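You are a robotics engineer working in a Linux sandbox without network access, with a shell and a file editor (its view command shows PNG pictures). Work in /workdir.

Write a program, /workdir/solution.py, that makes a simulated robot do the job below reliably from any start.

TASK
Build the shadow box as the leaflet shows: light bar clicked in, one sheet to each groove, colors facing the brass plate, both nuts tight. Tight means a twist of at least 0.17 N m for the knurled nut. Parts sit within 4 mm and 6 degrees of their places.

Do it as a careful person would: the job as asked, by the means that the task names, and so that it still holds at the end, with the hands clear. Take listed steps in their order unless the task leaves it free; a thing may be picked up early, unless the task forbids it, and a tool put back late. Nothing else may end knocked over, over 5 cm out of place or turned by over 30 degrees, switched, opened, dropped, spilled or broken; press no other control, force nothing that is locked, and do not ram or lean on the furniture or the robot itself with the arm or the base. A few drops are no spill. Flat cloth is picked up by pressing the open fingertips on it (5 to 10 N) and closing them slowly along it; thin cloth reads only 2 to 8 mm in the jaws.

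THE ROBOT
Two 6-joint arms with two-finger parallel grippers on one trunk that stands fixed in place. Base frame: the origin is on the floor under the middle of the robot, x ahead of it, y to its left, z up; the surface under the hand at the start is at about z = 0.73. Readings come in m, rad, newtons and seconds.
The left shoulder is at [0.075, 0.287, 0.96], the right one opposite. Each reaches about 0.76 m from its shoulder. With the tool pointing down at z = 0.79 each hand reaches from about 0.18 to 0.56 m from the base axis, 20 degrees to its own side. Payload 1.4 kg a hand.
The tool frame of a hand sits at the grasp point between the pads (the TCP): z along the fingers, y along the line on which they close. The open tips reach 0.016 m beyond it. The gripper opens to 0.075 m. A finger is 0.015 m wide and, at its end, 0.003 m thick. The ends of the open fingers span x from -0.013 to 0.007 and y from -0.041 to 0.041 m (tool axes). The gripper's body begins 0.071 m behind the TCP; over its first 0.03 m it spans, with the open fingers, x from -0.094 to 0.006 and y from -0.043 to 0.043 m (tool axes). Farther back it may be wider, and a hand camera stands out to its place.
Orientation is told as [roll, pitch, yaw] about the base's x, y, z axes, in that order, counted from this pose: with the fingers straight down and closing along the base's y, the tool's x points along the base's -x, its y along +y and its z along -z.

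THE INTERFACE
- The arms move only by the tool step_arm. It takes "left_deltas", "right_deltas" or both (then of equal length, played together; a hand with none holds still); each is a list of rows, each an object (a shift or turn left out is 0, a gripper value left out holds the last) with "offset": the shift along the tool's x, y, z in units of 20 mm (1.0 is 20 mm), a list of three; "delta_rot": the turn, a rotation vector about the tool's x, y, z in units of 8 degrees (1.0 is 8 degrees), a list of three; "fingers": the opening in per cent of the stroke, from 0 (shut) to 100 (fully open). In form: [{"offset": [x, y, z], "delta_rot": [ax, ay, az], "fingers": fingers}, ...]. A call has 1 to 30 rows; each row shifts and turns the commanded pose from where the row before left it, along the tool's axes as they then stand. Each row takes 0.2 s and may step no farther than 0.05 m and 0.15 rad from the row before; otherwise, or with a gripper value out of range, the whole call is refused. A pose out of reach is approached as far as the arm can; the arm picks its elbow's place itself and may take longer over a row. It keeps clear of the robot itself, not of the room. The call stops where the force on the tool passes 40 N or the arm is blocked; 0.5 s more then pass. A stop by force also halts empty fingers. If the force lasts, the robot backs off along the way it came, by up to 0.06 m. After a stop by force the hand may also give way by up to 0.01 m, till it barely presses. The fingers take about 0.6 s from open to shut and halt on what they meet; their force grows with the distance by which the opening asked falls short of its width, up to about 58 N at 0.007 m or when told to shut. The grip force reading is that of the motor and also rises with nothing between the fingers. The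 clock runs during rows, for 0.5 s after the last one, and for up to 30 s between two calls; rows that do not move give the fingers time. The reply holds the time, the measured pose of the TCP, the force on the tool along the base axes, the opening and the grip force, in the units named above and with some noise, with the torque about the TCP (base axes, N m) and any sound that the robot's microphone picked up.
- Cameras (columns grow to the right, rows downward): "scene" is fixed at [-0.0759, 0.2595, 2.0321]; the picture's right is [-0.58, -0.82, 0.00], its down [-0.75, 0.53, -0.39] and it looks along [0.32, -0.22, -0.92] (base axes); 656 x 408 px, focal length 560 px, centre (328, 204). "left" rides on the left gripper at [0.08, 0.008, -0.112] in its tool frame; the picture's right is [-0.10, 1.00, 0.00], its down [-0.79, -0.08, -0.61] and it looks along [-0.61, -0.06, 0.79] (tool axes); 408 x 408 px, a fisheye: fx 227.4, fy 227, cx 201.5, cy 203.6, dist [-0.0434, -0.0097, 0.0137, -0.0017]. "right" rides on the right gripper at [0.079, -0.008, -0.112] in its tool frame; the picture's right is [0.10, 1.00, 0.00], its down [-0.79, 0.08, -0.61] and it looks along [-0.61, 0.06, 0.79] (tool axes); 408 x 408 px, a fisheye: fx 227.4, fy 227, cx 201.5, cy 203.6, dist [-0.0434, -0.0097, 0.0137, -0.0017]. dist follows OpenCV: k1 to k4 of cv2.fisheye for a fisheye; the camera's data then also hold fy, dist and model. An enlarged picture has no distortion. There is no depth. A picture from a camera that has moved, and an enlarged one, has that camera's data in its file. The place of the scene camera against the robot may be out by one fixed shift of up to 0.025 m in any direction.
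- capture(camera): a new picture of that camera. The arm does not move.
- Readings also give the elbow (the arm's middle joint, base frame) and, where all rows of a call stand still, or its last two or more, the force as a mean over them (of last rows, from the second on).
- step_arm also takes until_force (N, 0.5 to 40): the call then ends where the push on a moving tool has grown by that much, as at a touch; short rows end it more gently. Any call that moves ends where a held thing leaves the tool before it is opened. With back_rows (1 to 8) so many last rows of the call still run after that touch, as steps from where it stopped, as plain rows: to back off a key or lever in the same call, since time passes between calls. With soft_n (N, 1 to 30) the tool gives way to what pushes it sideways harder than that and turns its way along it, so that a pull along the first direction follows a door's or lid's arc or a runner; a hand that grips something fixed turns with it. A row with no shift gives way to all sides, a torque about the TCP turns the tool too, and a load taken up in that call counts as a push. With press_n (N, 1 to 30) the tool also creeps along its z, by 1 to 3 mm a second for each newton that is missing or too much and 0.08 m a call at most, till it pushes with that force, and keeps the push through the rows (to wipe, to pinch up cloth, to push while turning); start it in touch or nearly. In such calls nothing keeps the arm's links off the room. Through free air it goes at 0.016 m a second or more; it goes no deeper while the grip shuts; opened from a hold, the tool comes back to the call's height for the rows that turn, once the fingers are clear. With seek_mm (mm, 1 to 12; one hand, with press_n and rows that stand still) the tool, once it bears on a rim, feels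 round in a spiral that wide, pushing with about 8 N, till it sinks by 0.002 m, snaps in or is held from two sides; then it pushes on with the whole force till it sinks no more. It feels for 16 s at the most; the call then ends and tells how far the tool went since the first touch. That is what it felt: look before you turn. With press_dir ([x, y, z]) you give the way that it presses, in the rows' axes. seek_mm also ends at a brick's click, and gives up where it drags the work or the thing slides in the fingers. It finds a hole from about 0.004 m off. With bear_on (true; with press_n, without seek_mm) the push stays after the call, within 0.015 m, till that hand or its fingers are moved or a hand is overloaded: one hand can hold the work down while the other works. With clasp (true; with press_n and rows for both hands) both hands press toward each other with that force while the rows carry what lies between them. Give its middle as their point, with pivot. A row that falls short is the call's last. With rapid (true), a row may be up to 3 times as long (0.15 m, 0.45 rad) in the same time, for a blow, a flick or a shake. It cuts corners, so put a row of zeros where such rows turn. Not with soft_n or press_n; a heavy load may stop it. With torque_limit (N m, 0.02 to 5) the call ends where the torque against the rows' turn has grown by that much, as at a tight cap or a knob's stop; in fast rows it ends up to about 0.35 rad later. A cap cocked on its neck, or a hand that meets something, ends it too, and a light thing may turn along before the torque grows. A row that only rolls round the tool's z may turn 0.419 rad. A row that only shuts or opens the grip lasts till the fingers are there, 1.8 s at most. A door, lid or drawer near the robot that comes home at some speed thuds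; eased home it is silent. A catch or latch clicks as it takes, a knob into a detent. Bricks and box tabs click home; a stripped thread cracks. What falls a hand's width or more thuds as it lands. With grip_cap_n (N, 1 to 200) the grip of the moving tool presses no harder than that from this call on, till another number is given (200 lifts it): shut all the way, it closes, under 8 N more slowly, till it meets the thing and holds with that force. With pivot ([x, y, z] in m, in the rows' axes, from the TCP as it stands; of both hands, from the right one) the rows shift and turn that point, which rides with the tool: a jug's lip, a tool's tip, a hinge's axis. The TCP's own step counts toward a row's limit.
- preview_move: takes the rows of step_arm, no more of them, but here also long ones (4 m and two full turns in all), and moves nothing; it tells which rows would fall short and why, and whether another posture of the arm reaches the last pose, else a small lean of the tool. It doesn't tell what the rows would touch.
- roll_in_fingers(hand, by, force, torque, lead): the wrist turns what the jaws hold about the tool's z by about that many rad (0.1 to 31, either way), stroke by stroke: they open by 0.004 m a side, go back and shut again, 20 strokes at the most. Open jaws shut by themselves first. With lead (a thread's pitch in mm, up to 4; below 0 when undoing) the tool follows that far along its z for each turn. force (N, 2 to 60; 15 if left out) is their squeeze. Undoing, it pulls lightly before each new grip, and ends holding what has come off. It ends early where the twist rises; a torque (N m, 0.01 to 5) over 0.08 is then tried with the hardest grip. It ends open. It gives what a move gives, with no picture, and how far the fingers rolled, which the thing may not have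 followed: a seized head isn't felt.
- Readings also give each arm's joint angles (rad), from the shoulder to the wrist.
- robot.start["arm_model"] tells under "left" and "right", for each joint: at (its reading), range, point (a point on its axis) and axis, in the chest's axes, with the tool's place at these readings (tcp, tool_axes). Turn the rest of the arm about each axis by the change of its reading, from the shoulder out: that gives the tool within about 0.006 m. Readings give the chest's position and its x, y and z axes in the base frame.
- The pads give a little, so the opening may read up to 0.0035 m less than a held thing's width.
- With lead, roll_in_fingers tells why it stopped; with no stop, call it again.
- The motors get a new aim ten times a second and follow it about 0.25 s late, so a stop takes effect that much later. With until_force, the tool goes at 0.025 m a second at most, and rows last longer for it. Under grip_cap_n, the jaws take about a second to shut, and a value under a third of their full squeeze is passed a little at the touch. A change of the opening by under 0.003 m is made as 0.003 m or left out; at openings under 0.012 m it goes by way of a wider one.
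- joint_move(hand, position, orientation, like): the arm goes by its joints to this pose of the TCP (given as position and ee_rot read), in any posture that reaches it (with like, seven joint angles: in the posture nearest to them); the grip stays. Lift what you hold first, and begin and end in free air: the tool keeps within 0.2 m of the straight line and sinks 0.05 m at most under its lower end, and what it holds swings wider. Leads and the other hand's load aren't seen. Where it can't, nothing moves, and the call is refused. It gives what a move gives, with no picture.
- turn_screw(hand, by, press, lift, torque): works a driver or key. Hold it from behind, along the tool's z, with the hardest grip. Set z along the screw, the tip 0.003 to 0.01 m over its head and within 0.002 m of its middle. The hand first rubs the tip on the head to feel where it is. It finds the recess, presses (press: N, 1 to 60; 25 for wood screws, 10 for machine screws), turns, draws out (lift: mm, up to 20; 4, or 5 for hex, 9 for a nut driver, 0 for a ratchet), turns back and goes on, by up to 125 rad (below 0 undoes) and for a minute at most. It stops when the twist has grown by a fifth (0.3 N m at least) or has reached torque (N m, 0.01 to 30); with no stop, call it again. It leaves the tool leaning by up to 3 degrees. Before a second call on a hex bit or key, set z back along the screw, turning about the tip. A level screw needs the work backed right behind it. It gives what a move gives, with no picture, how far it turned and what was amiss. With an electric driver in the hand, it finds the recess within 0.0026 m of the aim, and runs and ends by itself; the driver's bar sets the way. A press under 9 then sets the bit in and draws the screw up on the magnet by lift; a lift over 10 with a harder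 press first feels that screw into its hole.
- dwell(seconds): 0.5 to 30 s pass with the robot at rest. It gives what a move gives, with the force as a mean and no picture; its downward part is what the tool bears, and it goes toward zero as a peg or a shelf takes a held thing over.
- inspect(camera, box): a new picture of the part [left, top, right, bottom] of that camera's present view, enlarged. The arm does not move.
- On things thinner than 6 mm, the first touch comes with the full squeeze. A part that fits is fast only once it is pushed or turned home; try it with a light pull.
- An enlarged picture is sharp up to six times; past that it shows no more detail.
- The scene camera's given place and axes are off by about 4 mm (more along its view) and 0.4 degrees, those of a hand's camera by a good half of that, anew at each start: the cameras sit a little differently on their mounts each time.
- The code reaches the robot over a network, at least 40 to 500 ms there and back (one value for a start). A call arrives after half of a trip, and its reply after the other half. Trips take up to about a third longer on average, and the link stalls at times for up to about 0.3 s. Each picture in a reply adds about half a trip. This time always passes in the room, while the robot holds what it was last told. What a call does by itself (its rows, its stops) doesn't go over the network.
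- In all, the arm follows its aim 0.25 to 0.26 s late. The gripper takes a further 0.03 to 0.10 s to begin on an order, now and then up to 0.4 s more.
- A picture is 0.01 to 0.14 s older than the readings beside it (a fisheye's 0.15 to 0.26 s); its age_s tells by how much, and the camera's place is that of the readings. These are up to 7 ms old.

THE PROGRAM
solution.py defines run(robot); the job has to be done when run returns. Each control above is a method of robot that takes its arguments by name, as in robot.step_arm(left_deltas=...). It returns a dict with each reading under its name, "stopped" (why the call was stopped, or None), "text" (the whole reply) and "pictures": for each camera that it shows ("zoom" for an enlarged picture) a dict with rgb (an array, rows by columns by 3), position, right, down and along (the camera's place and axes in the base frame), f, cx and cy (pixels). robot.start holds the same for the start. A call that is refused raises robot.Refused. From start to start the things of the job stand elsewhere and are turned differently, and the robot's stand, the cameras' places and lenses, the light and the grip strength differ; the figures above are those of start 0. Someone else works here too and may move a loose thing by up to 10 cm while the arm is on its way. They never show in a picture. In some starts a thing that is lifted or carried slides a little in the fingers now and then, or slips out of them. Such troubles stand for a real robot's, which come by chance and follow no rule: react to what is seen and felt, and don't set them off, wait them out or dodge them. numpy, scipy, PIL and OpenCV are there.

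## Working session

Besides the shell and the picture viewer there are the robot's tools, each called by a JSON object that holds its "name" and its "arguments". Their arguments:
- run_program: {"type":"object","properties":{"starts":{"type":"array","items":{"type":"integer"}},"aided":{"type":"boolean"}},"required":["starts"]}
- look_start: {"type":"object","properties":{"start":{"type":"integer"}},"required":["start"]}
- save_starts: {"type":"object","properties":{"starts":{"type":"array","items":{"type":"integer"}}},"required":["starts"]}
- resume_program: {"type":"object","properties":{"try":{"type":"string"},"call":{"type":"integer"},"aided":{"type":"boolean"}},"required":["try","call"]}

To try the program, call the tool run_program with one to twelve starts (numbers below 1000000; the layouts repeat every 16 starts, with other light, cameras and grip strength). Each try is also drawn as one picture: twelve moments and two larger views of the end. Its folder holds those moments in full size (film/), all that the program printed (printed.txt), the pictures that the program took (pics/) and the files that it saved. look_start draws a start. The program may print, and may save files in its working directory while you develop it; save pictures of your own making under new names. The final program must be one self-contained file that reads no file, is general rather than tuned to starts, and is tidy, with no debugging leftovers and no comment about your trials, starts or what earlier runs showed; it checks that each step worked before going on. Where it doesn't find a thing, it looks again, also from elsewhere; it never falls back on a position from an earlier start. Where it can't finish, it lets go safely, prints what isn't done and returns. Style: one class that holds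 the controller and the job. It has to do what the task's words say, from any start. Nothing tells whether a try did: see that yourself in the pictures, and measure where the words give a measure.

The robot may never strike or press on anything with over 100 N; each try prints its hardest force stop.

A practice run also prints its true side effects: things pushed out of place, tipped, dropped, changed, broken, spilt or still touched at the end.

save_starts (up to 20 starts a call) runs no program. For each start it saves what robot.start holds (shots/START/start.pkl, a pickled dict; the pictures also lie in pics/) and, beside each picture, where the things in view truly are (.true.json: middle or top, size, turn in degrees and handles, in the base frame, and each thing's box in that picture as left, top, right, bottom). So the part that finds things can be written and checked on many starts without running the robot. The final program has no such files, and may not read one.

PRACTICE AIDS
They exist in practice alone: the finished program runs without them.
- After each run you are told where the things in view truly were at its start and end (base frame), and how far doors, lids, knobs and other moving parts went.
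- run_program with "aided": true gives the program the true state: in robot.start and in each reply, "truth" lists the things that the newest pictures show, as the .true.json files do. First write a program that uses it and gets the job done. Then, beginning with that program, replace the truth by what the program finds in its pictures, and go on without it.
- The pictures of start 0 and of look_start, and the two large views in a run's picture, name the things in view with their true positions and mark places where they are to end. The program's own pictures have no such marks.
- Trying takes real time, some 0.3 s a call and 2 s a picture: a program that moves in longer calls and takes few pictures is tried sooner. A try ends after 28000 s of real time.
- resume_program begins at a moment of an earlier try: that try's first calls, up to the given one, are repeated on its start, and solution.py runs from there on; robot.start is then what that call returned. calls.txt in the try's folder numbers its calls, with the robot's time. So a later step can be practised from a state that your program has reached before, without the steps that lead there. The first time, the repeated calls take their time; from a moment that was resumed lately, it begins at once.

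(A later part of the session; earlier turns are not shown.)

{"name": "resume_program", "arguments": {"try": "028_start22", "call": 243}}

```text
start 22: the program ran to its end; ended at 808 s after 222 calls; force stops 0; side effects: shadow side0 is still touched; picture: runs/029_start22/film.png
truly, at the start (base frame, m): shadow box plinth middle [0.401, 0.011, 0.813], turned -28.0 degrees; grooved side middle [0.335, 0.195, 0.801], turned -90.0 degrees; grooved side middle [0.485, 0.195, 0.801], turned -90.0 degrees; rabbit paper-cut middle [0.412, 0.328, 0.791], turned -90.0 degrees; cat paper-cut middle [0.536, 0.328, 0.791], turned -90.0 degrees; squirrel paper-cut middle [0.288, 0.328, 0.791], turned -90.0 degrees; fir paper-cut middle [0.474, 0.328, 0.791], turned -90.0 degrees; moon paper-cut middle [0.349, 0.328, 0.791], turned -90.0 degrees; front pane middle [0.487, -0.3, 0.791], turned -89.0 degrees; back board middle [0.537, -0.299, 0.791], turned -89.0 degrees; shadow box lid middle [0.324, -0.304, 0.753], turned -89.0 degrees; light bar middle [0.431, -0.302, 0.744], turned -89.0 degrees; knurled nut middle [0.469, -0.193, 0.742], turned -141.0 degrees; knurled nut middle [0.433, -0.403, 0.742], turned 91.0 degrees; woodwork tray middle [0.407, -0.302, 0.742], turned -89.0 degrees; paper-cut tray middle [0.41, 0.29, 0.742], turned -90.0 degrees
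truly, at the end (base frame, m): shadow box plinth middle [0.31, -0.009, 0.813], turned -88.0 degrees; grooved side middle [0.31, 0.066, 0.824], turned -88.0 degrees; grooved side middle [0.312, -0.087, 0.805], turned 92.0 degrees; rabbit paper-cut middle [0.412, 0.328, 0.791], turned -90.0 degrees; cat paper-cut middle [0.536, 0.328, 0.791], turned -90.0 degrees; squirrel paper-cut middle [0.288, 0.328, 0.791], turned -90.0 degrees; fir paper-cut middle [0.474, 0.328, 0.791], turned -90.0 degrees; moon paper-cut middle [0.349, 0.328, 0.791], turned -90.0 degrees; front pane middle [0.487, -0.3, 0.791], turned -89.0 degrees; back board middle [0.537, -0.299, 0.791], turned -89.0 degrees; shadow box lid middle [0.324, -0.304, 0.753], turned -89.0 degrees; light bar middle [0.345, -0.008, 0.762], turned -88.0 degrees; knurled nut middle [0.469, -0.193, 0.742], turned -141.0 degrees; knurled nut middle [0.433, -0.403, 0.742], turned 91.0 degrees; woodwork tray middle [0.407, -0.302, 0.742], turned -89.0 degrees; paper-cut tray middle [0.41, 0.29, 0.742], turned -90.0 degrees
```

```bash
cd /workdir; grep -E 'RES|!!' runs/029_start22/log.txt; wc -l src/*.py; ls runs | tail -5
```

```text
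RES A [np.float64(0.1), np.float64(-3.9), np.float64(-1.9), np.float64(-1.9), np.float64(-2.8), np.float64(-2.5), np.float64(-2.2), np.float64(-2.4), np.float64(-2.1)]
RES B [np.float64(-3.4), np.float64(-6.6), np.float64(-6.1), np.float64(-6.3), np.float64(-7.1), np.float64(-6.5), np.float64(-3.8), np.float64(-0.5), np.float64(-6.3)]
RES C [np.float64(-5.0), np.float64(-5.5), np.float64(-0.7), np.float64(-4.0), np.float64(-6.4), np.float64(-3.4), np.float64(-5.8), np.float64(-6.3), np.float64(-0.7)]
RES D [np.float64(-2.0), np.float64(-5.2), np.float64(0.2), np.float64(-3.9), np.float64(-0.6), np.float64(-6.3), np.float64(-5.5), np.float64(-0.7), np.float64(0.2)]
  201 src/a_math.py
  159 src/b_shapes.py
  143 src/c_vision.py
  319 src/d_filter.py
   96 src/e_motion.py
  140 src/f_plan.py
  182 src/g_find.py
  145 src/h_hold.py
   92 src/i_seat.py
  169 src/j_steps.py
   60 src/k_main.py
 1706 total
028_start20
028_start21
028_start22
028_start23
029_start22
```

```bash
cd /workdir; cat src/i_seat.py; cat dev/e16.py
```

```text
    # ------------------------------------------------------------ setting in

    def foot(self, name):
        corners = self.parts[name].form.corners
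        return corners[corners[:, 2] < MM]

    def off_place(self, name, place):
        """How far a part's foot is beside and above its place on the plinth."""
        foot = self.foot(name)
        shifts = carry(inverse(self.where("plinth") @ place) @ self.where(name), foot) - foot
        return np.linalg.norm(shifts[:, :2], axis=1).max(), shifts[:, 2].mean()

    def over(self, name, place, height):
        """The tool's pose that holds a part over its place on the plinth."""
        return lifted(self.where("plinth") @ place, height) @ inverse(self.parts[name].pose)

    def sight(self, name, stray):
        """Measures a part against the plinth with all cameras at hand."""
        self.loosen("plinth", spread(1, 1, yaw=0.5))
        middle = carry(self.where(name), self.foot(name)).mean(0)
        about = np.vstack([self.outline(name), middle + 0.06 * np.vstack([COMPASS, Z, -Z])])
        strays = [(name, stray), ("plinth", spread(6, 6, yaw=3))]
        seen = [self.look(camera, name, *self.woodwork("plinth", name), about=about, strays=strays)
                for camera in self.cameras]
        if not seen[0]:
            raise Setback(f"the {name} is not seen over its place", name, "plinth")

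    def sight_load(self, name):
        if not self.holds(self.parts[name].parent, name):
            raise Setback(f"the {name} has slipped from the fingers", name)
        self.loosen(name, spread(0.5, 0.2, 0.5, 0.4, 0.7, 0.3))
        self.sight(name, spread(8, 0.2, 5, 0.5, 5, 2))

    def bring(self, hand, name, place, rim, yaws=()):
        """Carries a part over its place; the other hand may watch it, facing one of the yaws."""
        self.travel(hand, self.over(name, place, rim + 0.015))
        self.cameras = [hand]
        if len(yaws):
            foot = carry(lifted(self.where("plinth") @ place, rim + 8 * MM), self.foot(name))
            if self.watch(OTHER[hand], np.vstack(np.linspace(foot, foot.mean(0), 4)[:3]), yaws):
                self.cameras.insert(0, OTHER[hand])
        self.sight_load(name)

    def enter(self, hand, name, place, rim):
        """Dabs a held part at an opening, whose rim it meets at this height, till it goes in."""
        for attempt in range(28):
            if attempt % 4 == 0:
                self.glide(hand, self.over(name, place, rim + 7 * MM))
                self.sight_load(name)
            self.glide(hand, self.over(name, place, rim + 3.5 * MM))
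            if self.off_place(name, place)[0] < 1.8 * MM:
                self.glide(hand, self.over(name, place, rim - 6 * MM), pace=2 * MM, free=False)
                if self.off_place(name, place)[1] < rim - 2 * MM:
                    return
        raise Setback(f"the {name} does not go in")

    def press(self, hand, name, place, force):
        """Pushes a part down on its place and returns how high above it the part stays."""
        self.glide(hand, self.over(name, place, 0), pace=5 * MM, free=False)
        self.play(hand, [self.arms[hand].wish] * 3, free=False, push=-force * Z)
        return self.off_place(name, place)[1]

    def confirm(self, name, place, aside, height):
        beside, above = self.off_place(name, place)
        if beside > aside or above > height:
            raise Setback(f"the {name} is not in its place")

    def let_go(self, hand, name, place, gap, doubt):
        self.relax(hand)
        self.put(name, place, doubt, "plinth")
        self.grip(hand, gap)
        self.unlearn(hand, WEIGHT, 0.0, 0.3)
        self.rise(hand, 0.04)

    def leave(self, hand, name, place, gap, doubt):
        """Lets go of a part that is seen to be home, and sees that it stays there."""
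        self.sight_load(name)
        self.confirm(name, place, 10 * MM, 8 * MM)
        self.let_go(hand, name, place, gap, doubt)
        self.sight(name, spread(3, 3, 5, 1, 2, 1))
        self.confirm(name, place, 4 * MM, 2.5 * MM)
        if len(self.cameras) > 1:
            self.park(OTHER[hand])

    def set_down(self, hand, name, place, gap):
        """Stands a part where the other hand reaches it."""
        self.bring(hand, name, place, 0)
        self.glide(hand, self.over(name, place, 5 * MM))
        self.glide(hand, self.over(name, place, -4 * MM), pace=2 * MM, free=False)
        self.let_go(hand, name, place, gap, spread(2, 2, yaw=2))
        self.park(hand)
PEEK=False
def body(j):
    hand,name,side='left','left side',1
    place=j.take_side(hand,name,[spot(-78.25*MM*side,0,8*MM,0)]);rim=18*MM
    j.bring(hand,name,place,rim,fan(60,60)*side)
    def toed(h,phi,theta,dx,dy):
        c=frame((7*MM,-50*MM,0))
        return j.over(name,place@spot(-dx*MM,dy*MM)@c@spin(X*phi*DEG+Y*theta*DEG)@inverse(c),h)
    res={}
    for rnd in range(9):
        for v,(phi,theta,dx,dy) in dict(A=(0,0,0,0),B=(2,0,0,1.5),C=(2,5,1.5,1.5),D=(2,8,2,2)).items():
            j.glide(hand,j.over(name,place,rim+8*MM));j.sight_load(name)
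            j.glide(hand,toed(rim+3*MM,phi,theta,dx,dy))
            if v=='A': j.glide(hand,j.over(name,place,rim-7*MM),pace=2*MM,free=False)
            else:
                j.glide(hand,toed(rim-3*MM,phi,theta,dx,dy),toed(rim-3.5*MM,phi,theta,-2*dx,-dy),pace=2*MM,free=False)
                j.glide(hand,toed(rim-4*MM,phi/2,0,-dx,-dy),toed(rim-7*MM,0,0,0,0),pace=3*MM,free=False)
            res.setdefault(v,[]).append(round((j.off_place(name,place)[1]-rim)/MM,1))
    for v in res: say('RES',v,res[v])
```

```bash
cd /workdir; cat src/a_math.py src/b_shapes.py src/c_vision.py
```

```text
"""Builds the shadow box with two arms and their hand cameras.

The arms' readings are several degrees off, so the program keeps a model of the scene: the
shape of every part, where it stands and how each arm errs. A Kalman filter fits that model
to the edges in each picture, and every move is aimed through it.
"""
from contextlib import suppress
from functools import lru_cache, partial
from itertools import chain as linked, islice, product, repeat
from types import SimpleNamespace

import cv2
import numpy as np
from scipy.optimize import linear_sum_assignment
from scipy.sparse.csgraph import dijkstra
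from scipy.spatial import ConvexHull
from scipy.spatial.distance import cdist
from scipy.spatial.transform import Rotation

MM = 0.001
DEG = np.pi / 180
X, Y, Z = np.eye(3)
COMPASS = np.array([X, Y, -X, -Y])


# ---------------------------------------------------------------- rigid motions

def turn(vector):
    return cv2.Rodrigues(np.asarray(vector, float))[0]


def frame(position=(0, 0, 0), rotation=None):
    pose = np.eye(4)
    pose[:3, 3] = position
    if rotation is not None:
        pose[:3, :3] = rotation
    return pose


def spot(x=0.0, y=0.0, z=0.0, yaw=0.0):
    return frame((x, y, z), turn(Z * yaw))


def spin(vector):
    return frame(rotation=turn(vector))


def inverse(pose):
    return frame(-pose[:3, :3].T @ pose[:3, 3], pose[:3, :3].T)


def carry(pose, points):
    return np.asarray(points) @ pose[:3, :3].T + pose[:3, 3]


def nudge(twist):
    return frame(twist[:3], turn(twist[3:]))


def twist_of(pose):
    return np.r_[pose[:3, 3], Rotation.from_matrix(pose[:3, :3]).as_rotvec()]


def adjoint(pose):
    """Maps a small motion in a frame's own axes to the same motion about the base origin."""
    rotation, matrix = pose[:3, :3], np.zeros((6, 6))
    matrix[:3, :3] = matrix[3:, 3:] = rotation
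    matrix[:3, 3:] = np.cross(pose[:3, 3], rotation.T).T
    return matrix


def between(first, second, share):
    step = twist_of(inverse(first) @ second)
    return first @ nudge(step * share)


def lifted(pose, height):
    return spot(z=height) @ pose


def heading(pose):
    return np.arctan2(pose[1, 0], pose[0, 0])


def wrap(angle):
    return (angle + np.pi) % (2 * np.pi) - np.pi


def fan(yaw, width):
    """Directions about a given one (all in degrees), the nearest first."""
    return yaw + np.array(sorted(range(-width, width + 1, 15), key=abs))


def unit(vectors):
    return vectors / (np.linalg.norm(vectors, axis=-1, keepdims=True) + 1e-12)


def outside(points, low, high):
    """Distance from a box, below zero within it."""
    gaps = np.maximum(low - points, points - high)
    return np.sqrt((gaps.clip(0) ** 2).sum(-1)) + gaps.max(-1).clip(None, 0)


# ---------------------------------------------------------------- the arms

HANDS = {"left": 1, "right": -1}
OTHER = {"left": "right", "right": "left"}
TIP = np.array([0.0, 0.0, 0.016])
DOWN = np.diag([-1.0, 1.0, -1.0])
SHOULDER = np.array([0.06, 0.3, 0.96])
SHOULDER_OUT, UPPER_ARM, WRIST = 0.02, 0.264, 0.074
FOREARM, ELBOW_BEND = np.hypot(0.245, 0.06), np.arctan2(0.06, 0.245)
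TCP_FROM_WRIST = np.array([0.044, 0.0, 0.1663])
JOINT_LOW = np.array([-2.583, -1.536, ELBOW_BEND + 0.15, -1.536, 0.035, -2.059])
JOINT_HIGH = np.array([3.019, 2.059, 3.054, 1.536, 3.107, 2.059])
LINK_MASS = np.array([1.2, 1.0, 0.4, 0.4, 0.7])
STIFFNESS = np.array([80, 80, 80, 10, 10, 10])
FRICTION = np.array([0.004, 0.0005, 0.002, 0.0065, 0.007, 0.006])
FRICTION_PER_TORQUE = np.array([0, 0.0017, 0.0017, 0, 0, 0])


def pointing(yaw=0.0, tilt=0.0, lean=0.0):
    """Tool axes: fingers down, tilted away from the camera's side, leant, then turned."""
    return turn(Z * yaw) @ turn(X * lean) @ turn(-Y * tilt) @ DOWN


def pinch(point, *angles):
    """The tool's pose with its fingertips at a point (millimetres)."""
    return frame(np.array(point) * MM, pointing(*angles)) @ frame(-TIP)


def shoulder(hand):
    return SHOULDER * [1, HANDS[hand], 1]


def chain(hand, joints):
    """A point on each joint's axis, the axes, and the tool's pose."""
    side = HANDS[hand]
    base = turn(-Z * side * joints[0])
    out, across = base[:, 0], base[:, 1]
    fore = joints[1] + joints[2] - ELBOW_BEND
    wrist = base @ turn(Y * (joints[1:4].sum() - np.pi))
    tool = wrist @ turn(X * side * (joints[4] - np.pi / 2)) @ turn(Z * side * joints[5]) @ DOWN
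    links = [shoulder(hand), SHOULDER_OUT * out,
             UPPER_ARM * (np.sin(joints[1]) * out + np.cos(joints[1]) * Z),
             FOREARM * (np.sin(fore) * out + np.cos(fore) * Z), -WRIST * wrist[:, 2], np.zeros(3)]
    points = np.cumsum(links, axis=0)
    axes = np.array([-side * Z, across, across, across, side * wrist[:, 0], -side * tool[:, 2]])
    return points, axes, frame(points[5] + tool @ TCP_FROM_WRIST, tool)


def solve(hand, pose):
    """Joint angles for a tool pose; past full stretch the elbow's angle tells by how much."""
    side = HANDS[hand]
    centre = carry(pose, -TCP_FROM_WRIST) - shoulder(hand)
    azimuth = np.arctan2(centre[1], centre[0])
    m = turn(-Z * azimuth) @ pose[:3, :3] @ DOWN
    pitch, swing = np.arctan2(m[0, 2], m[2, 2]), -np.arcsin(np.clip(m[1, 2], -1, 1))
    out = np.hypot(centre[0], centre[1]) - SHOULDER_OUT + WRIST * np.sin(pitch)
    up = centre[2] + WRIST * np.cos(pitch)
    cosine = (out ** 2 + up ** 2 - UPPER_ARM ** 2 - FOREARM ** 2) / (2 * UPPER_ARM * FOREARM)
    elbow = np.arccos(max(cosine, -1)) if cosine <= 1 else 1 - cosine
    lift = np.arctan2(out, up) - np.arctan2(FOREARM * np.sin(elbow),
                                            UPPER_ARM + FOREARM * np.cos(elbow))
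    elbow += ELBOW_BEND
    return np.array([-side * azimuth, lift, elbow, pitch + np.pi - lift - elbow,
                     side * swing + np.pi / 2, side * np.arctan2(m[1, 0], m[1, 1])])


def arm_points(hand, joints):
    points = chain(hand, joints)[0]
    return np.linspace(points[1:4], points[2:5], 6)[1:].reshape(-1, 3)


def joint_room(joints):
    """Angle left to the nearest joint limit; below zero the posture is out of reach."""
    room = np.minimum(joints - JOINT_LOW, JOINT_HIGH - joints)
    room[2] /= 2
    return room.min()


def gravity_torques(points, axes, tool):
    centres = np.array([(points[1] + points[2]) / 2, (points[2] + points[3]) / 2, points[4],
                        points[4], carry(tool, [-0.04, 0, -0.1])])
    masses = 9.8 * LINK_MASS * (np.arange(1, 6) >= np.arange(6)[:, None])
    moments = masses @ centres - masses.sum(1)[:, None] * points
    return axes[:, 1] * moments[:, 0] - axes[:, 0] * moments[:, 1]


def screws(hand, joints):
    """How each joint shifts and turns the tool."""
    points, axes, tool = chain(hand, joints)
    return np.c_[np.cross(axes, tool[:3, 3] - points), axes].T


def lag_terms(hand, joints, way):
    """How far joints lag their aim: by friction, the aim's offset, own weight and the load."""
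    torques, motions = gravity_torques(*chain(hand, joints)), screws(hand, joints)
    friction = np.diag(way * (FRICTION + FRICTION_PER_TORQUE * abs(torques)))
    offset = np.linalg.solve(motions.T @ motions + 1e-4 * np.eye(6), motions.T)
    return np.c_[friction, offset, np.diag(torques / STIFFNESS)[:, 1:3], motions[2] / STIFFNESS]


# ---------------------------------------------------------------- shapes (millimetres)

def solid(points, tone=0, edges=True):
    """A convex piece. Its tone tells if its outline is darker (-1) than what lies behind."""
    hull = ConvexHull(np.array(points, float) * MM, qhull_options="Qt")
    piece = SimpleNamespace(hulls=[hull], edges=[])
    for face, other in enumerate(hull.neighbors if edges else []):
        for k in np.flatnonzero(other > face):
            first, second = hull.equations[face, :3], hull.equations[other[k], :3]
            if first @ second < 0.9999:
                ends = hull.points[np.delete(hull.simplices[face], k)]
                piece.edges.append([*ends.ravel(), *first, *second, first @ second > 0.85, tone])
    return piece


def block(xs, ys, zs, **kind):
    return solid(list(product(xs, ys, zs)), **kind)


def ring(x, y, z, radius, count=24):
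    angles = np.arange(count) * 2 * np.pi / count
    return [(x + radius * np.cos(a), y + radius * np.sin(a), z) for a in angles]


def rod(x, y, radius, low, high, count=24, **kind):
    return solid(ring(x, y, low, radius, count) + ring(x, y, high, radius, count), **kind)


def lines(points, normal, closed=True):
    """Edges that lie in a face: the rim of a slot, the border of a print."""
    points = np.array(points, float) * MM
    pairs = list(zip(points, np.roll(points, -1, axis=0)))[:None if closed else -1]
    return SimpleNamespace(hulls=[], edges=[[*a, *b, *normal, *normal, False, 0] for a, b in pairs])


def rectangle(xs, ys, z):
    return lines([(xs[0], ys[0], z), (xs[1], ys[0], z), (xs[1], ys[1], z), (xs[0], ys[1], z)], Z)


def skin(hulls, spacing=9 * MM):
    """Points spread over the faces of convex pieces."""
    points = []
    for a, b, c in np.vstack([hull.points[hull.simplices] for hull in hulls]):
        count = int(1.5 * np.linalg.norm([b - a, c - b, a - c], axis=1).max() / spacing) + 1
        i, j = np.triu_indices(count + 1)
        points.append(a + np.outer(j, b - a) / count + np.outer(i, c - b) / count)
    points = np.vstack(points)
    spaced = points[np.unique(np.round(points / spacing), axis=0, return_index=True)[1]]
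    return np.vstack([spaced] + [hull.points[hull.vertices] for hull in hulls])


def shape(*pieces, width=0, colour=None, fallen=()):
    """Edges to be seen, planes that hide, boxes to keep clear of, and the ways it may rest."""
    hulls = [hull for piece in pieces for hull in piece.hulls]
    return SimpleNamespace(edges=np.array([e for piece in pieces for e in piece.edges], float),
                           planes=[np.unique(hull.equations.round(7), axis=0) for hull in hulls],
                           boxes=np.array([(hull.min_bound, hull.max_bound) for hull in hulls]),
                           corners=np.vstack([hull.points[hull.vertices] for hull in hulls]),
                           skin=skin(hulls), width=width * MM, colour=colour,
                           rests=[np.eye(4), *fallen])


def both(size):
    return -size, size


def plinth_shape():
    pieces = [block(both(112), both(62), (0, 26), tone=-1), rectangle(both(60.4), (30.45, 39.55), 26),
              lines([(x, -62.6, z) for x, z in ((-35, 6), (35, 6), (35, 20), (-35, 20))], -Y)]
    for s in both(1):
        pieces += [rectangle((s * 71, s * 85.5), both(50.25), 26), 
                   solid([p for z, r in ((25, 3), (164.5, 3), (167, 1.5)) for p in ring(s * 99, 0, z, r, 16)])]
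    return shape(*pieces, width=22.5, colour=WALNUT)


def side_shape():
    body = block(both(7), both(50), (0, 132), tone=-1)
    body.edges = [e for e in body.edges if min(e[0], e[3]) < 0 or min(e[2], e[5]) < MM]
    teeth, grooves = [(7, -50, 132)], []
    for y in np.arange(-3, 4) * 14:
        teeth += [(7, y - 3.8, 132), (-1, y - 3.8, 132), (-1, y + 3.8, 132), (7, y + 3.8, 132)]
        wall = [(3.8, 132), (1.75, 123), (1.75, 17)]
        grooves.append(lines([(7, y - w, z) for w, z in wall] + [(7, y + w, z) for w, z in wall[::-1]],
                             X, closed=False))
    return shape(body, *grooves, lines(teeth + [(7, 50, 132)], Z, closed=False), width=14,
                 colour=WALNUT)


def bar_shape():
    places = (np.arange(8) - 3.5) * 14.3
    lamps = [rectangle((x - 2.63, x + 2.63), both(2.63), 18.2) for x in places]
    return shape(block(both(60), both(4.3), (0, 18)), *lamps, width=8.6, colour=WHITE,
                 fallen=[frame((0, 9 * MM, 4.3 * MM), turn(X * np.pi / 2))])


def lid_shape():
    holes = [lines(ring(x, 0, 12, 3.5, 12), Z) for x in both(99)]
    return shape(block(both(112), both(62), (0, 12), tone=-1), rod(0, 0, 11, 24, 36), *holes,
                 width=22, colour=WALNUT)


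def nut_shape():
    return shape(rod(0, 0, 11.2, 4, 14), rod(0, 0, 6.5, 0, 5, 12), lines(ring(0, 0, 14, 3.3, 12), Z),
                 width=22.4, colour=BRASS)


def tray_shape(sheet_racks, side_racks=()):
    pieces = []
    for s in both(1):
        for inset in (0, 3.8):
            pieces += [lines([(s * (130 - inset), y, 12) for y in both(152)], Z, closed=False),
                       lines([(x, s * (160 - inset), 12) for x in both(122)], Z, closed=False)]
        pieces += [block((s * 130, s * 126), both(160), (0, 12), edges=False),
                   block(both(130), (s * 160, s * 156), (0, 12), edges=False)]
        pieces += [block((x - 55, x + 55), (y + s * 1.8, y + s * 8.2), (5, 24)) for x, y in sheet_racks]
        pieces += [block((x + s * 8, x + s * 14.3), (y - 35, y + 35), (5, 21)) for x, y in side_racks]
    return shape(block(both(126), both(156), (0, 5), edges=False), *pieces, width=3.8)


@lru_cache(maxsize=None)
def hand_shape(gap):
    """Fingers, rails, motor and camera in the tool frame, for an opening in millimetres."""
    pieces = [block((-95, 8), both(44), (-95, -62), edges=False),
              rod(-44, 0, 30, -200, -93, 8, edges=False),
              block((-14, 72), both(13), (-127, -116), edges=False)]
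    sections = [(16, -4.5, 3), (-10, -30, 8), (-32, -52, 19), (-53, -97, 31), (-68, -97, 31)]
    for s, pair in product(both(1), zip(sections, sections[1:])):
        pieces.append(solid([(x, s * (gap / 2 + y), z) for z, back, thick in pair
                             for x in (back, 7) for y in (0, thick)], edges=False))
    for s, ends in product(both(1), FINGER_OUTLINE):
        pieces.append(lines([(x, s * (gap / 2 + y), z) for x, y, z in ends], X, closed=False))
    form = shape(*pieces, block((72, 104), both(20), (-137, -105), edges=False))
    form.planes.pop()
    return form


FINGER_OUTLINE = [((7, 1, 15.1), (7, 2.6, 15.1)), ((7, 3.35, 12), (7, 6, -3)),
                  ((-4.1, 0, 16), (-19.9, 0, -3))]
WALNUT, BRASS, WHITE = (108, 79, 65), (220, 190, 80), (300, 295, 270)
PAPER_RACKS = [(-38, y) for y in (-124, -62, 0, 62, 124)]
SIDE_RACKS = [(95, -75), (95, 75)]
WOOD_RACKS = [(0, 78), (0, 128)]
PLINTH, SIDE, BAR, LID, NUT = plinth_shape(), side_shape(), bar_shape(), lid_shape(), nut_shape()
SHEET = shape(block(both(76.4), both(1.2), (0, 112)), width=2.4)
SHEET_BORDER = MM * np.array([(x, -1.2, z) for x in range(-70, 71, 10) for z in range(67, 108, 10)
                              if abs(x) == 70 or z == 107])
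# The sheets with their colours, in the order of their grooves from the back.
SHEETS = {"back board": (190, 160, 55), "moon": (105, 135, 165), "fir": (75, 118, 85),
          "squirrel": (115, 60, 55), "cat": (172, 105, 60), "rabbit": (45, 45, 45),
          "front pane": (200, 195, 185)}
TRAYS = {"left": "paper tray", "right": "wood tray"}
RACKED = {"left": list(SHEETS)[1:-1], "right": ["back board", "front pane"]}
NUTS = {"left": "left nut", "right": "right nut"}
BASES = ["paper tray", "wood tray", "plinth"]
LOOSE = {"lid": LID, "light bar": BAR, "right nut": NUT, "left nut": NUT}
PAPER_TRAY, WOOD_TRAY = tray_shape(PAPER_RACKS, SIDE_RACKS), tray_shape(WOOD_RACKS)
TABLE, TRAY_FLOOR = 0.73, 5 * MM

# ---------------------------------------------------------------- pictures

def project(picture, points):
    """Pixels of points given in the camera's frame."""
    if "dist" in picture:
        radius = np.hypot(points[..., 0], points[..., 1]) + 1e-12
        angle = np.arctan2(radius, points[..., 2])
        scale = angle * np.polyval([*picture["dist"][::-1], 1], angle ** 2) / radius
    else:
        scale = 1 / np.maximum(points[..., 2], 1e-6)
    focal = picture["f"], picture.get("fy", picture["f"])
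    return points[..., :2] * scale[..., None] * focal + (picture["cx"], picture["cy"])


def in_picture(picture, pixels, border=3):
    size = np.array(picture["rgb"].shape[1::-1])
    inside = ((pixels > border) & (pixels < size - border)).all(-1)
    if "dist" in picture:
        inside &= np.linalg.norm(pixels - size / 2, axis=-1) < 0.53 * size[0]
    return inside


def pick(image, pixels):
    grid = (pixels - 0.5).astype(np.float32)
    return cv2.remap(image, grid[..., 0], grid[..., 1], cv2.INTER_LINEAR,
                     borderMode=cv2.BORDER_REPLICATE)


def tint(colours):
    """Colours as points that lie the closer together the more alike they look."""
    red, green, blue = np.moveaxis(np.asarray(colours, np.float32), -1, 0)
    total = red + green + blue + 30
    return np.stack([(red - green) / total, (green - blue) / total, 0.08 * np.log(total)], axis=-1)


def likeness(colours, wanted):
    tolerance = 0.035 + 0.2 * np.linalg.norm(tint(wanted)[:2])
    return np.exp(-0.5 * ((tint(colours) - tint(wanted)) ** 2).sum(-1) / tolerance ** 2)


def edge_fields(view):
    """For eight courses, how clearly an edge of that course passes near each pixel."""
    slopes = np.stack([cv2.Sobel(view, -1, 0, 1), cv2.Sobel(view, -1, 1, 0)], axis=-1) / 4
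    brightness = view.mean(2) + 30
    fields = []
    for angle in np.arange(8) * np.pi / 8:
        across = slopes @ np.float32([-np.sin(angle), np.cos(angle)])
        along = slopes @ np.float32([np.cos(angle), np.sin(angle)])
        contrast = (np.linalg.norm(across, axis=2) - 2 * np.linalg.norm(along, axis=2)) / brightness
        contrast = cv2.GaussianBlur(contrast, (0, 0), 1).clip(0)
        field = cv2.dilate(contrast / (contrast + 0.08), np.ones((3, 3)))
        fields.append(cv2.GaussianBlur(field, (0, 0), 1))
    return [field - 0.5 * cv2.blur(field, (25, 25)) for field in fields]


def template(form, rest):
    """A resting shape from above: marks on its edges, their courses, spots on it and round it."""
    edges = form.edges[(form.edges[:, 6:12].reshape(-1, 2, 3) @ rest[2, :3]).max(1) > 0.99]
    starts, ends = carry(rest, edges[:, :3]), carry(rest, edges[:, 3:6])
    run = np.r_[0, np.cumsum(np.linalg.norm(ends - starts, axis=1))]
    places = np.interp((np.arange(120) + 0.5) / 120 * run[-1], run, range(len(run)))
    which = places.astype(int)
    courses = (ends - starts)[which]
    marks = starts[which] + (places - which)[:, None] * courses
    top, half = Z * np.median(marks[:, 2]), np.ptp(marks, axis=0) / 2
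    spots = top + half * [(x, y, 0) for x in np.linspace(-0.7, 0.7, 6) for y in both(0.4)]
    rim = COMPASS * (half + 7 * MM)
    halo = [top + rim[k] + np.outer(np.linspace(-0.4, 0.4, 5), rim[k - 1]) for k in range(4)]
    return marks, np.arctan2(courses[:, 1], courses[:, 0]), spots, halo


def screened(points, eye, planes):
    """Which points a convex piece hides from the eye."""
    start = points @ planes[:, :3].T + planes[:, 3] + 0.25 * MM
    slope = planes[:, :3] @ eye + planes[:, 3] + 0.25 * MM - start
    share = -start / np.where(abs(slope) < 1e-12, 1e-12, slope)
    enters = np.where(slope < 0, share, 0).max(1, initial=0)
    leaves = np.where(slope >= 0, share, 1).min(1, initial=1)
    return enters < leaves


def edge_profiles(picture, marks, reach):
    """Strength (0 to 1) and slope of colour steps across each mark, at half-pixel steps."""
    steps = np.arange(-2 * reach - 1, 2 * reach + 2) / 2
    across = marks.pixels[:, None] + steps[:, None] * marks.normals[:, None]
    along = marks.normals[:, None, ::-1] * (-1.5, 1.5)
    strips = [pick(picture["smooth"], across + k * along) for k in (-1, 0, 1)]
    strip = sum(strips) / 3
    change = strip[:, 2:] - strip[:, :-2]
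    slope = np.linalg.norm(change, axis=2)
    askew = np.linalg.norm(strips[2] - strips[0], axis=2)[:, 1:-1] / 3
    contrast = (slope - askew - picture["grain"]) / (strip[:, 1:-1].mean(2) + 30)
    strength = np.clip(contrast / 0.07, 0, None)
    strength = strength / (1 + strength)
    strength[change.sum(2) * marks.tones[:, None] > 0] *= 0.3
    peak = np.zeros_like(slope, bool)
    peak[:, 1:-1] = (slope[:, 1:-1] >= slope[:, 2:]) & (slope[:, 1:-1] > slope[:, :-2])
    return strength * peak * in_picture(picture, across[:, 1:-1], 1), slope


def nearest_edges(strength, slope, spread):
    """Distance to the likeliest edge across each mark, and that edge's strength."""
    steps = (np.arange(strength.shape[1]) - strength.shape[1] // 2) / 2
    best = (strength * np.exp(-0.5 * (steps / spread) ** 2)).argmax(1).clip(1, len(steps) - 2)
    rows = np.arange(len(best))
    before, middle, after = (slope[rows, best + k] for k in (-1, 0, 1))
    shift = (before - after) / np.minimum(2 * (before - 2 * middle + after), -1e-6)
    return steps[best] + shift.clip(-0.5, 0.5) / 2, strength[rows, best]


def all_round(marks):
    """How well the marks lie on edges, with each of the four sides counted alike."""
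    outward = np.sign((marks.normals * (marks.pixels - marks.pixels.mean(0))).sum(1))
    angles = np.arctan2(*marks.normals.T * outward)
    sides = np.round((angles - np.angle(np.exp(2j * angles).sum()) / 2) / (np.pi / 2)) % 4
    return np.mean([marks.hits[sides == k].sum() / ((sides == k).sum() + 0.5) for k in range(4)])


def likeliest_shift(strength, modes, rng):
    """Anneals a swarm over the uncertain directions; modes holds pixels per sigma."""
    sizes = np.sqrt((modes ** 2).mean(0))
    swarm = rng.normal(size=(1500, len(sizes))) * 1.3
    swarm[0] = 0
    middle, rows = strength.shape[1] // 2, np.arange(len(strength)) * strength.shape[1]
    blur = max(sizes[0] / 2.5, 1.2)
    while True:
        width = int(4 * blur) + 1
        field = strength.copy()
        for k in range(1, width):
            fade = np.exp(-0.5 * (k / 2 / blur) ** 2)
            np.maximum(field[:, k:], strength[:, :-k] * fade, out=field[:, k:])
            np.maximum(field[:, :-k], strength[:, k:] * fade, out=field[:, :-k])
        cells = (swarm @ modes.T * 2 + middle + 0.5).astype(int).clip(0, 2 * middle)
        scores = field.ravel()[cells + rows].mean(1) - 0.002 * (swarm ** 2).sum(1)
        elite = swarm[np.argsort(-scores)[:100]]
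        if blur < 0.8:
            return elite[0]
        swarm = np.repeat(elite, 12, axis=0)
        swarm += rng.normal(size=swarm.shape) * np.minimum(0.5 * blur / sizes, 0.6)
        swarm[:100] = elite
        blur /= 1.3
```

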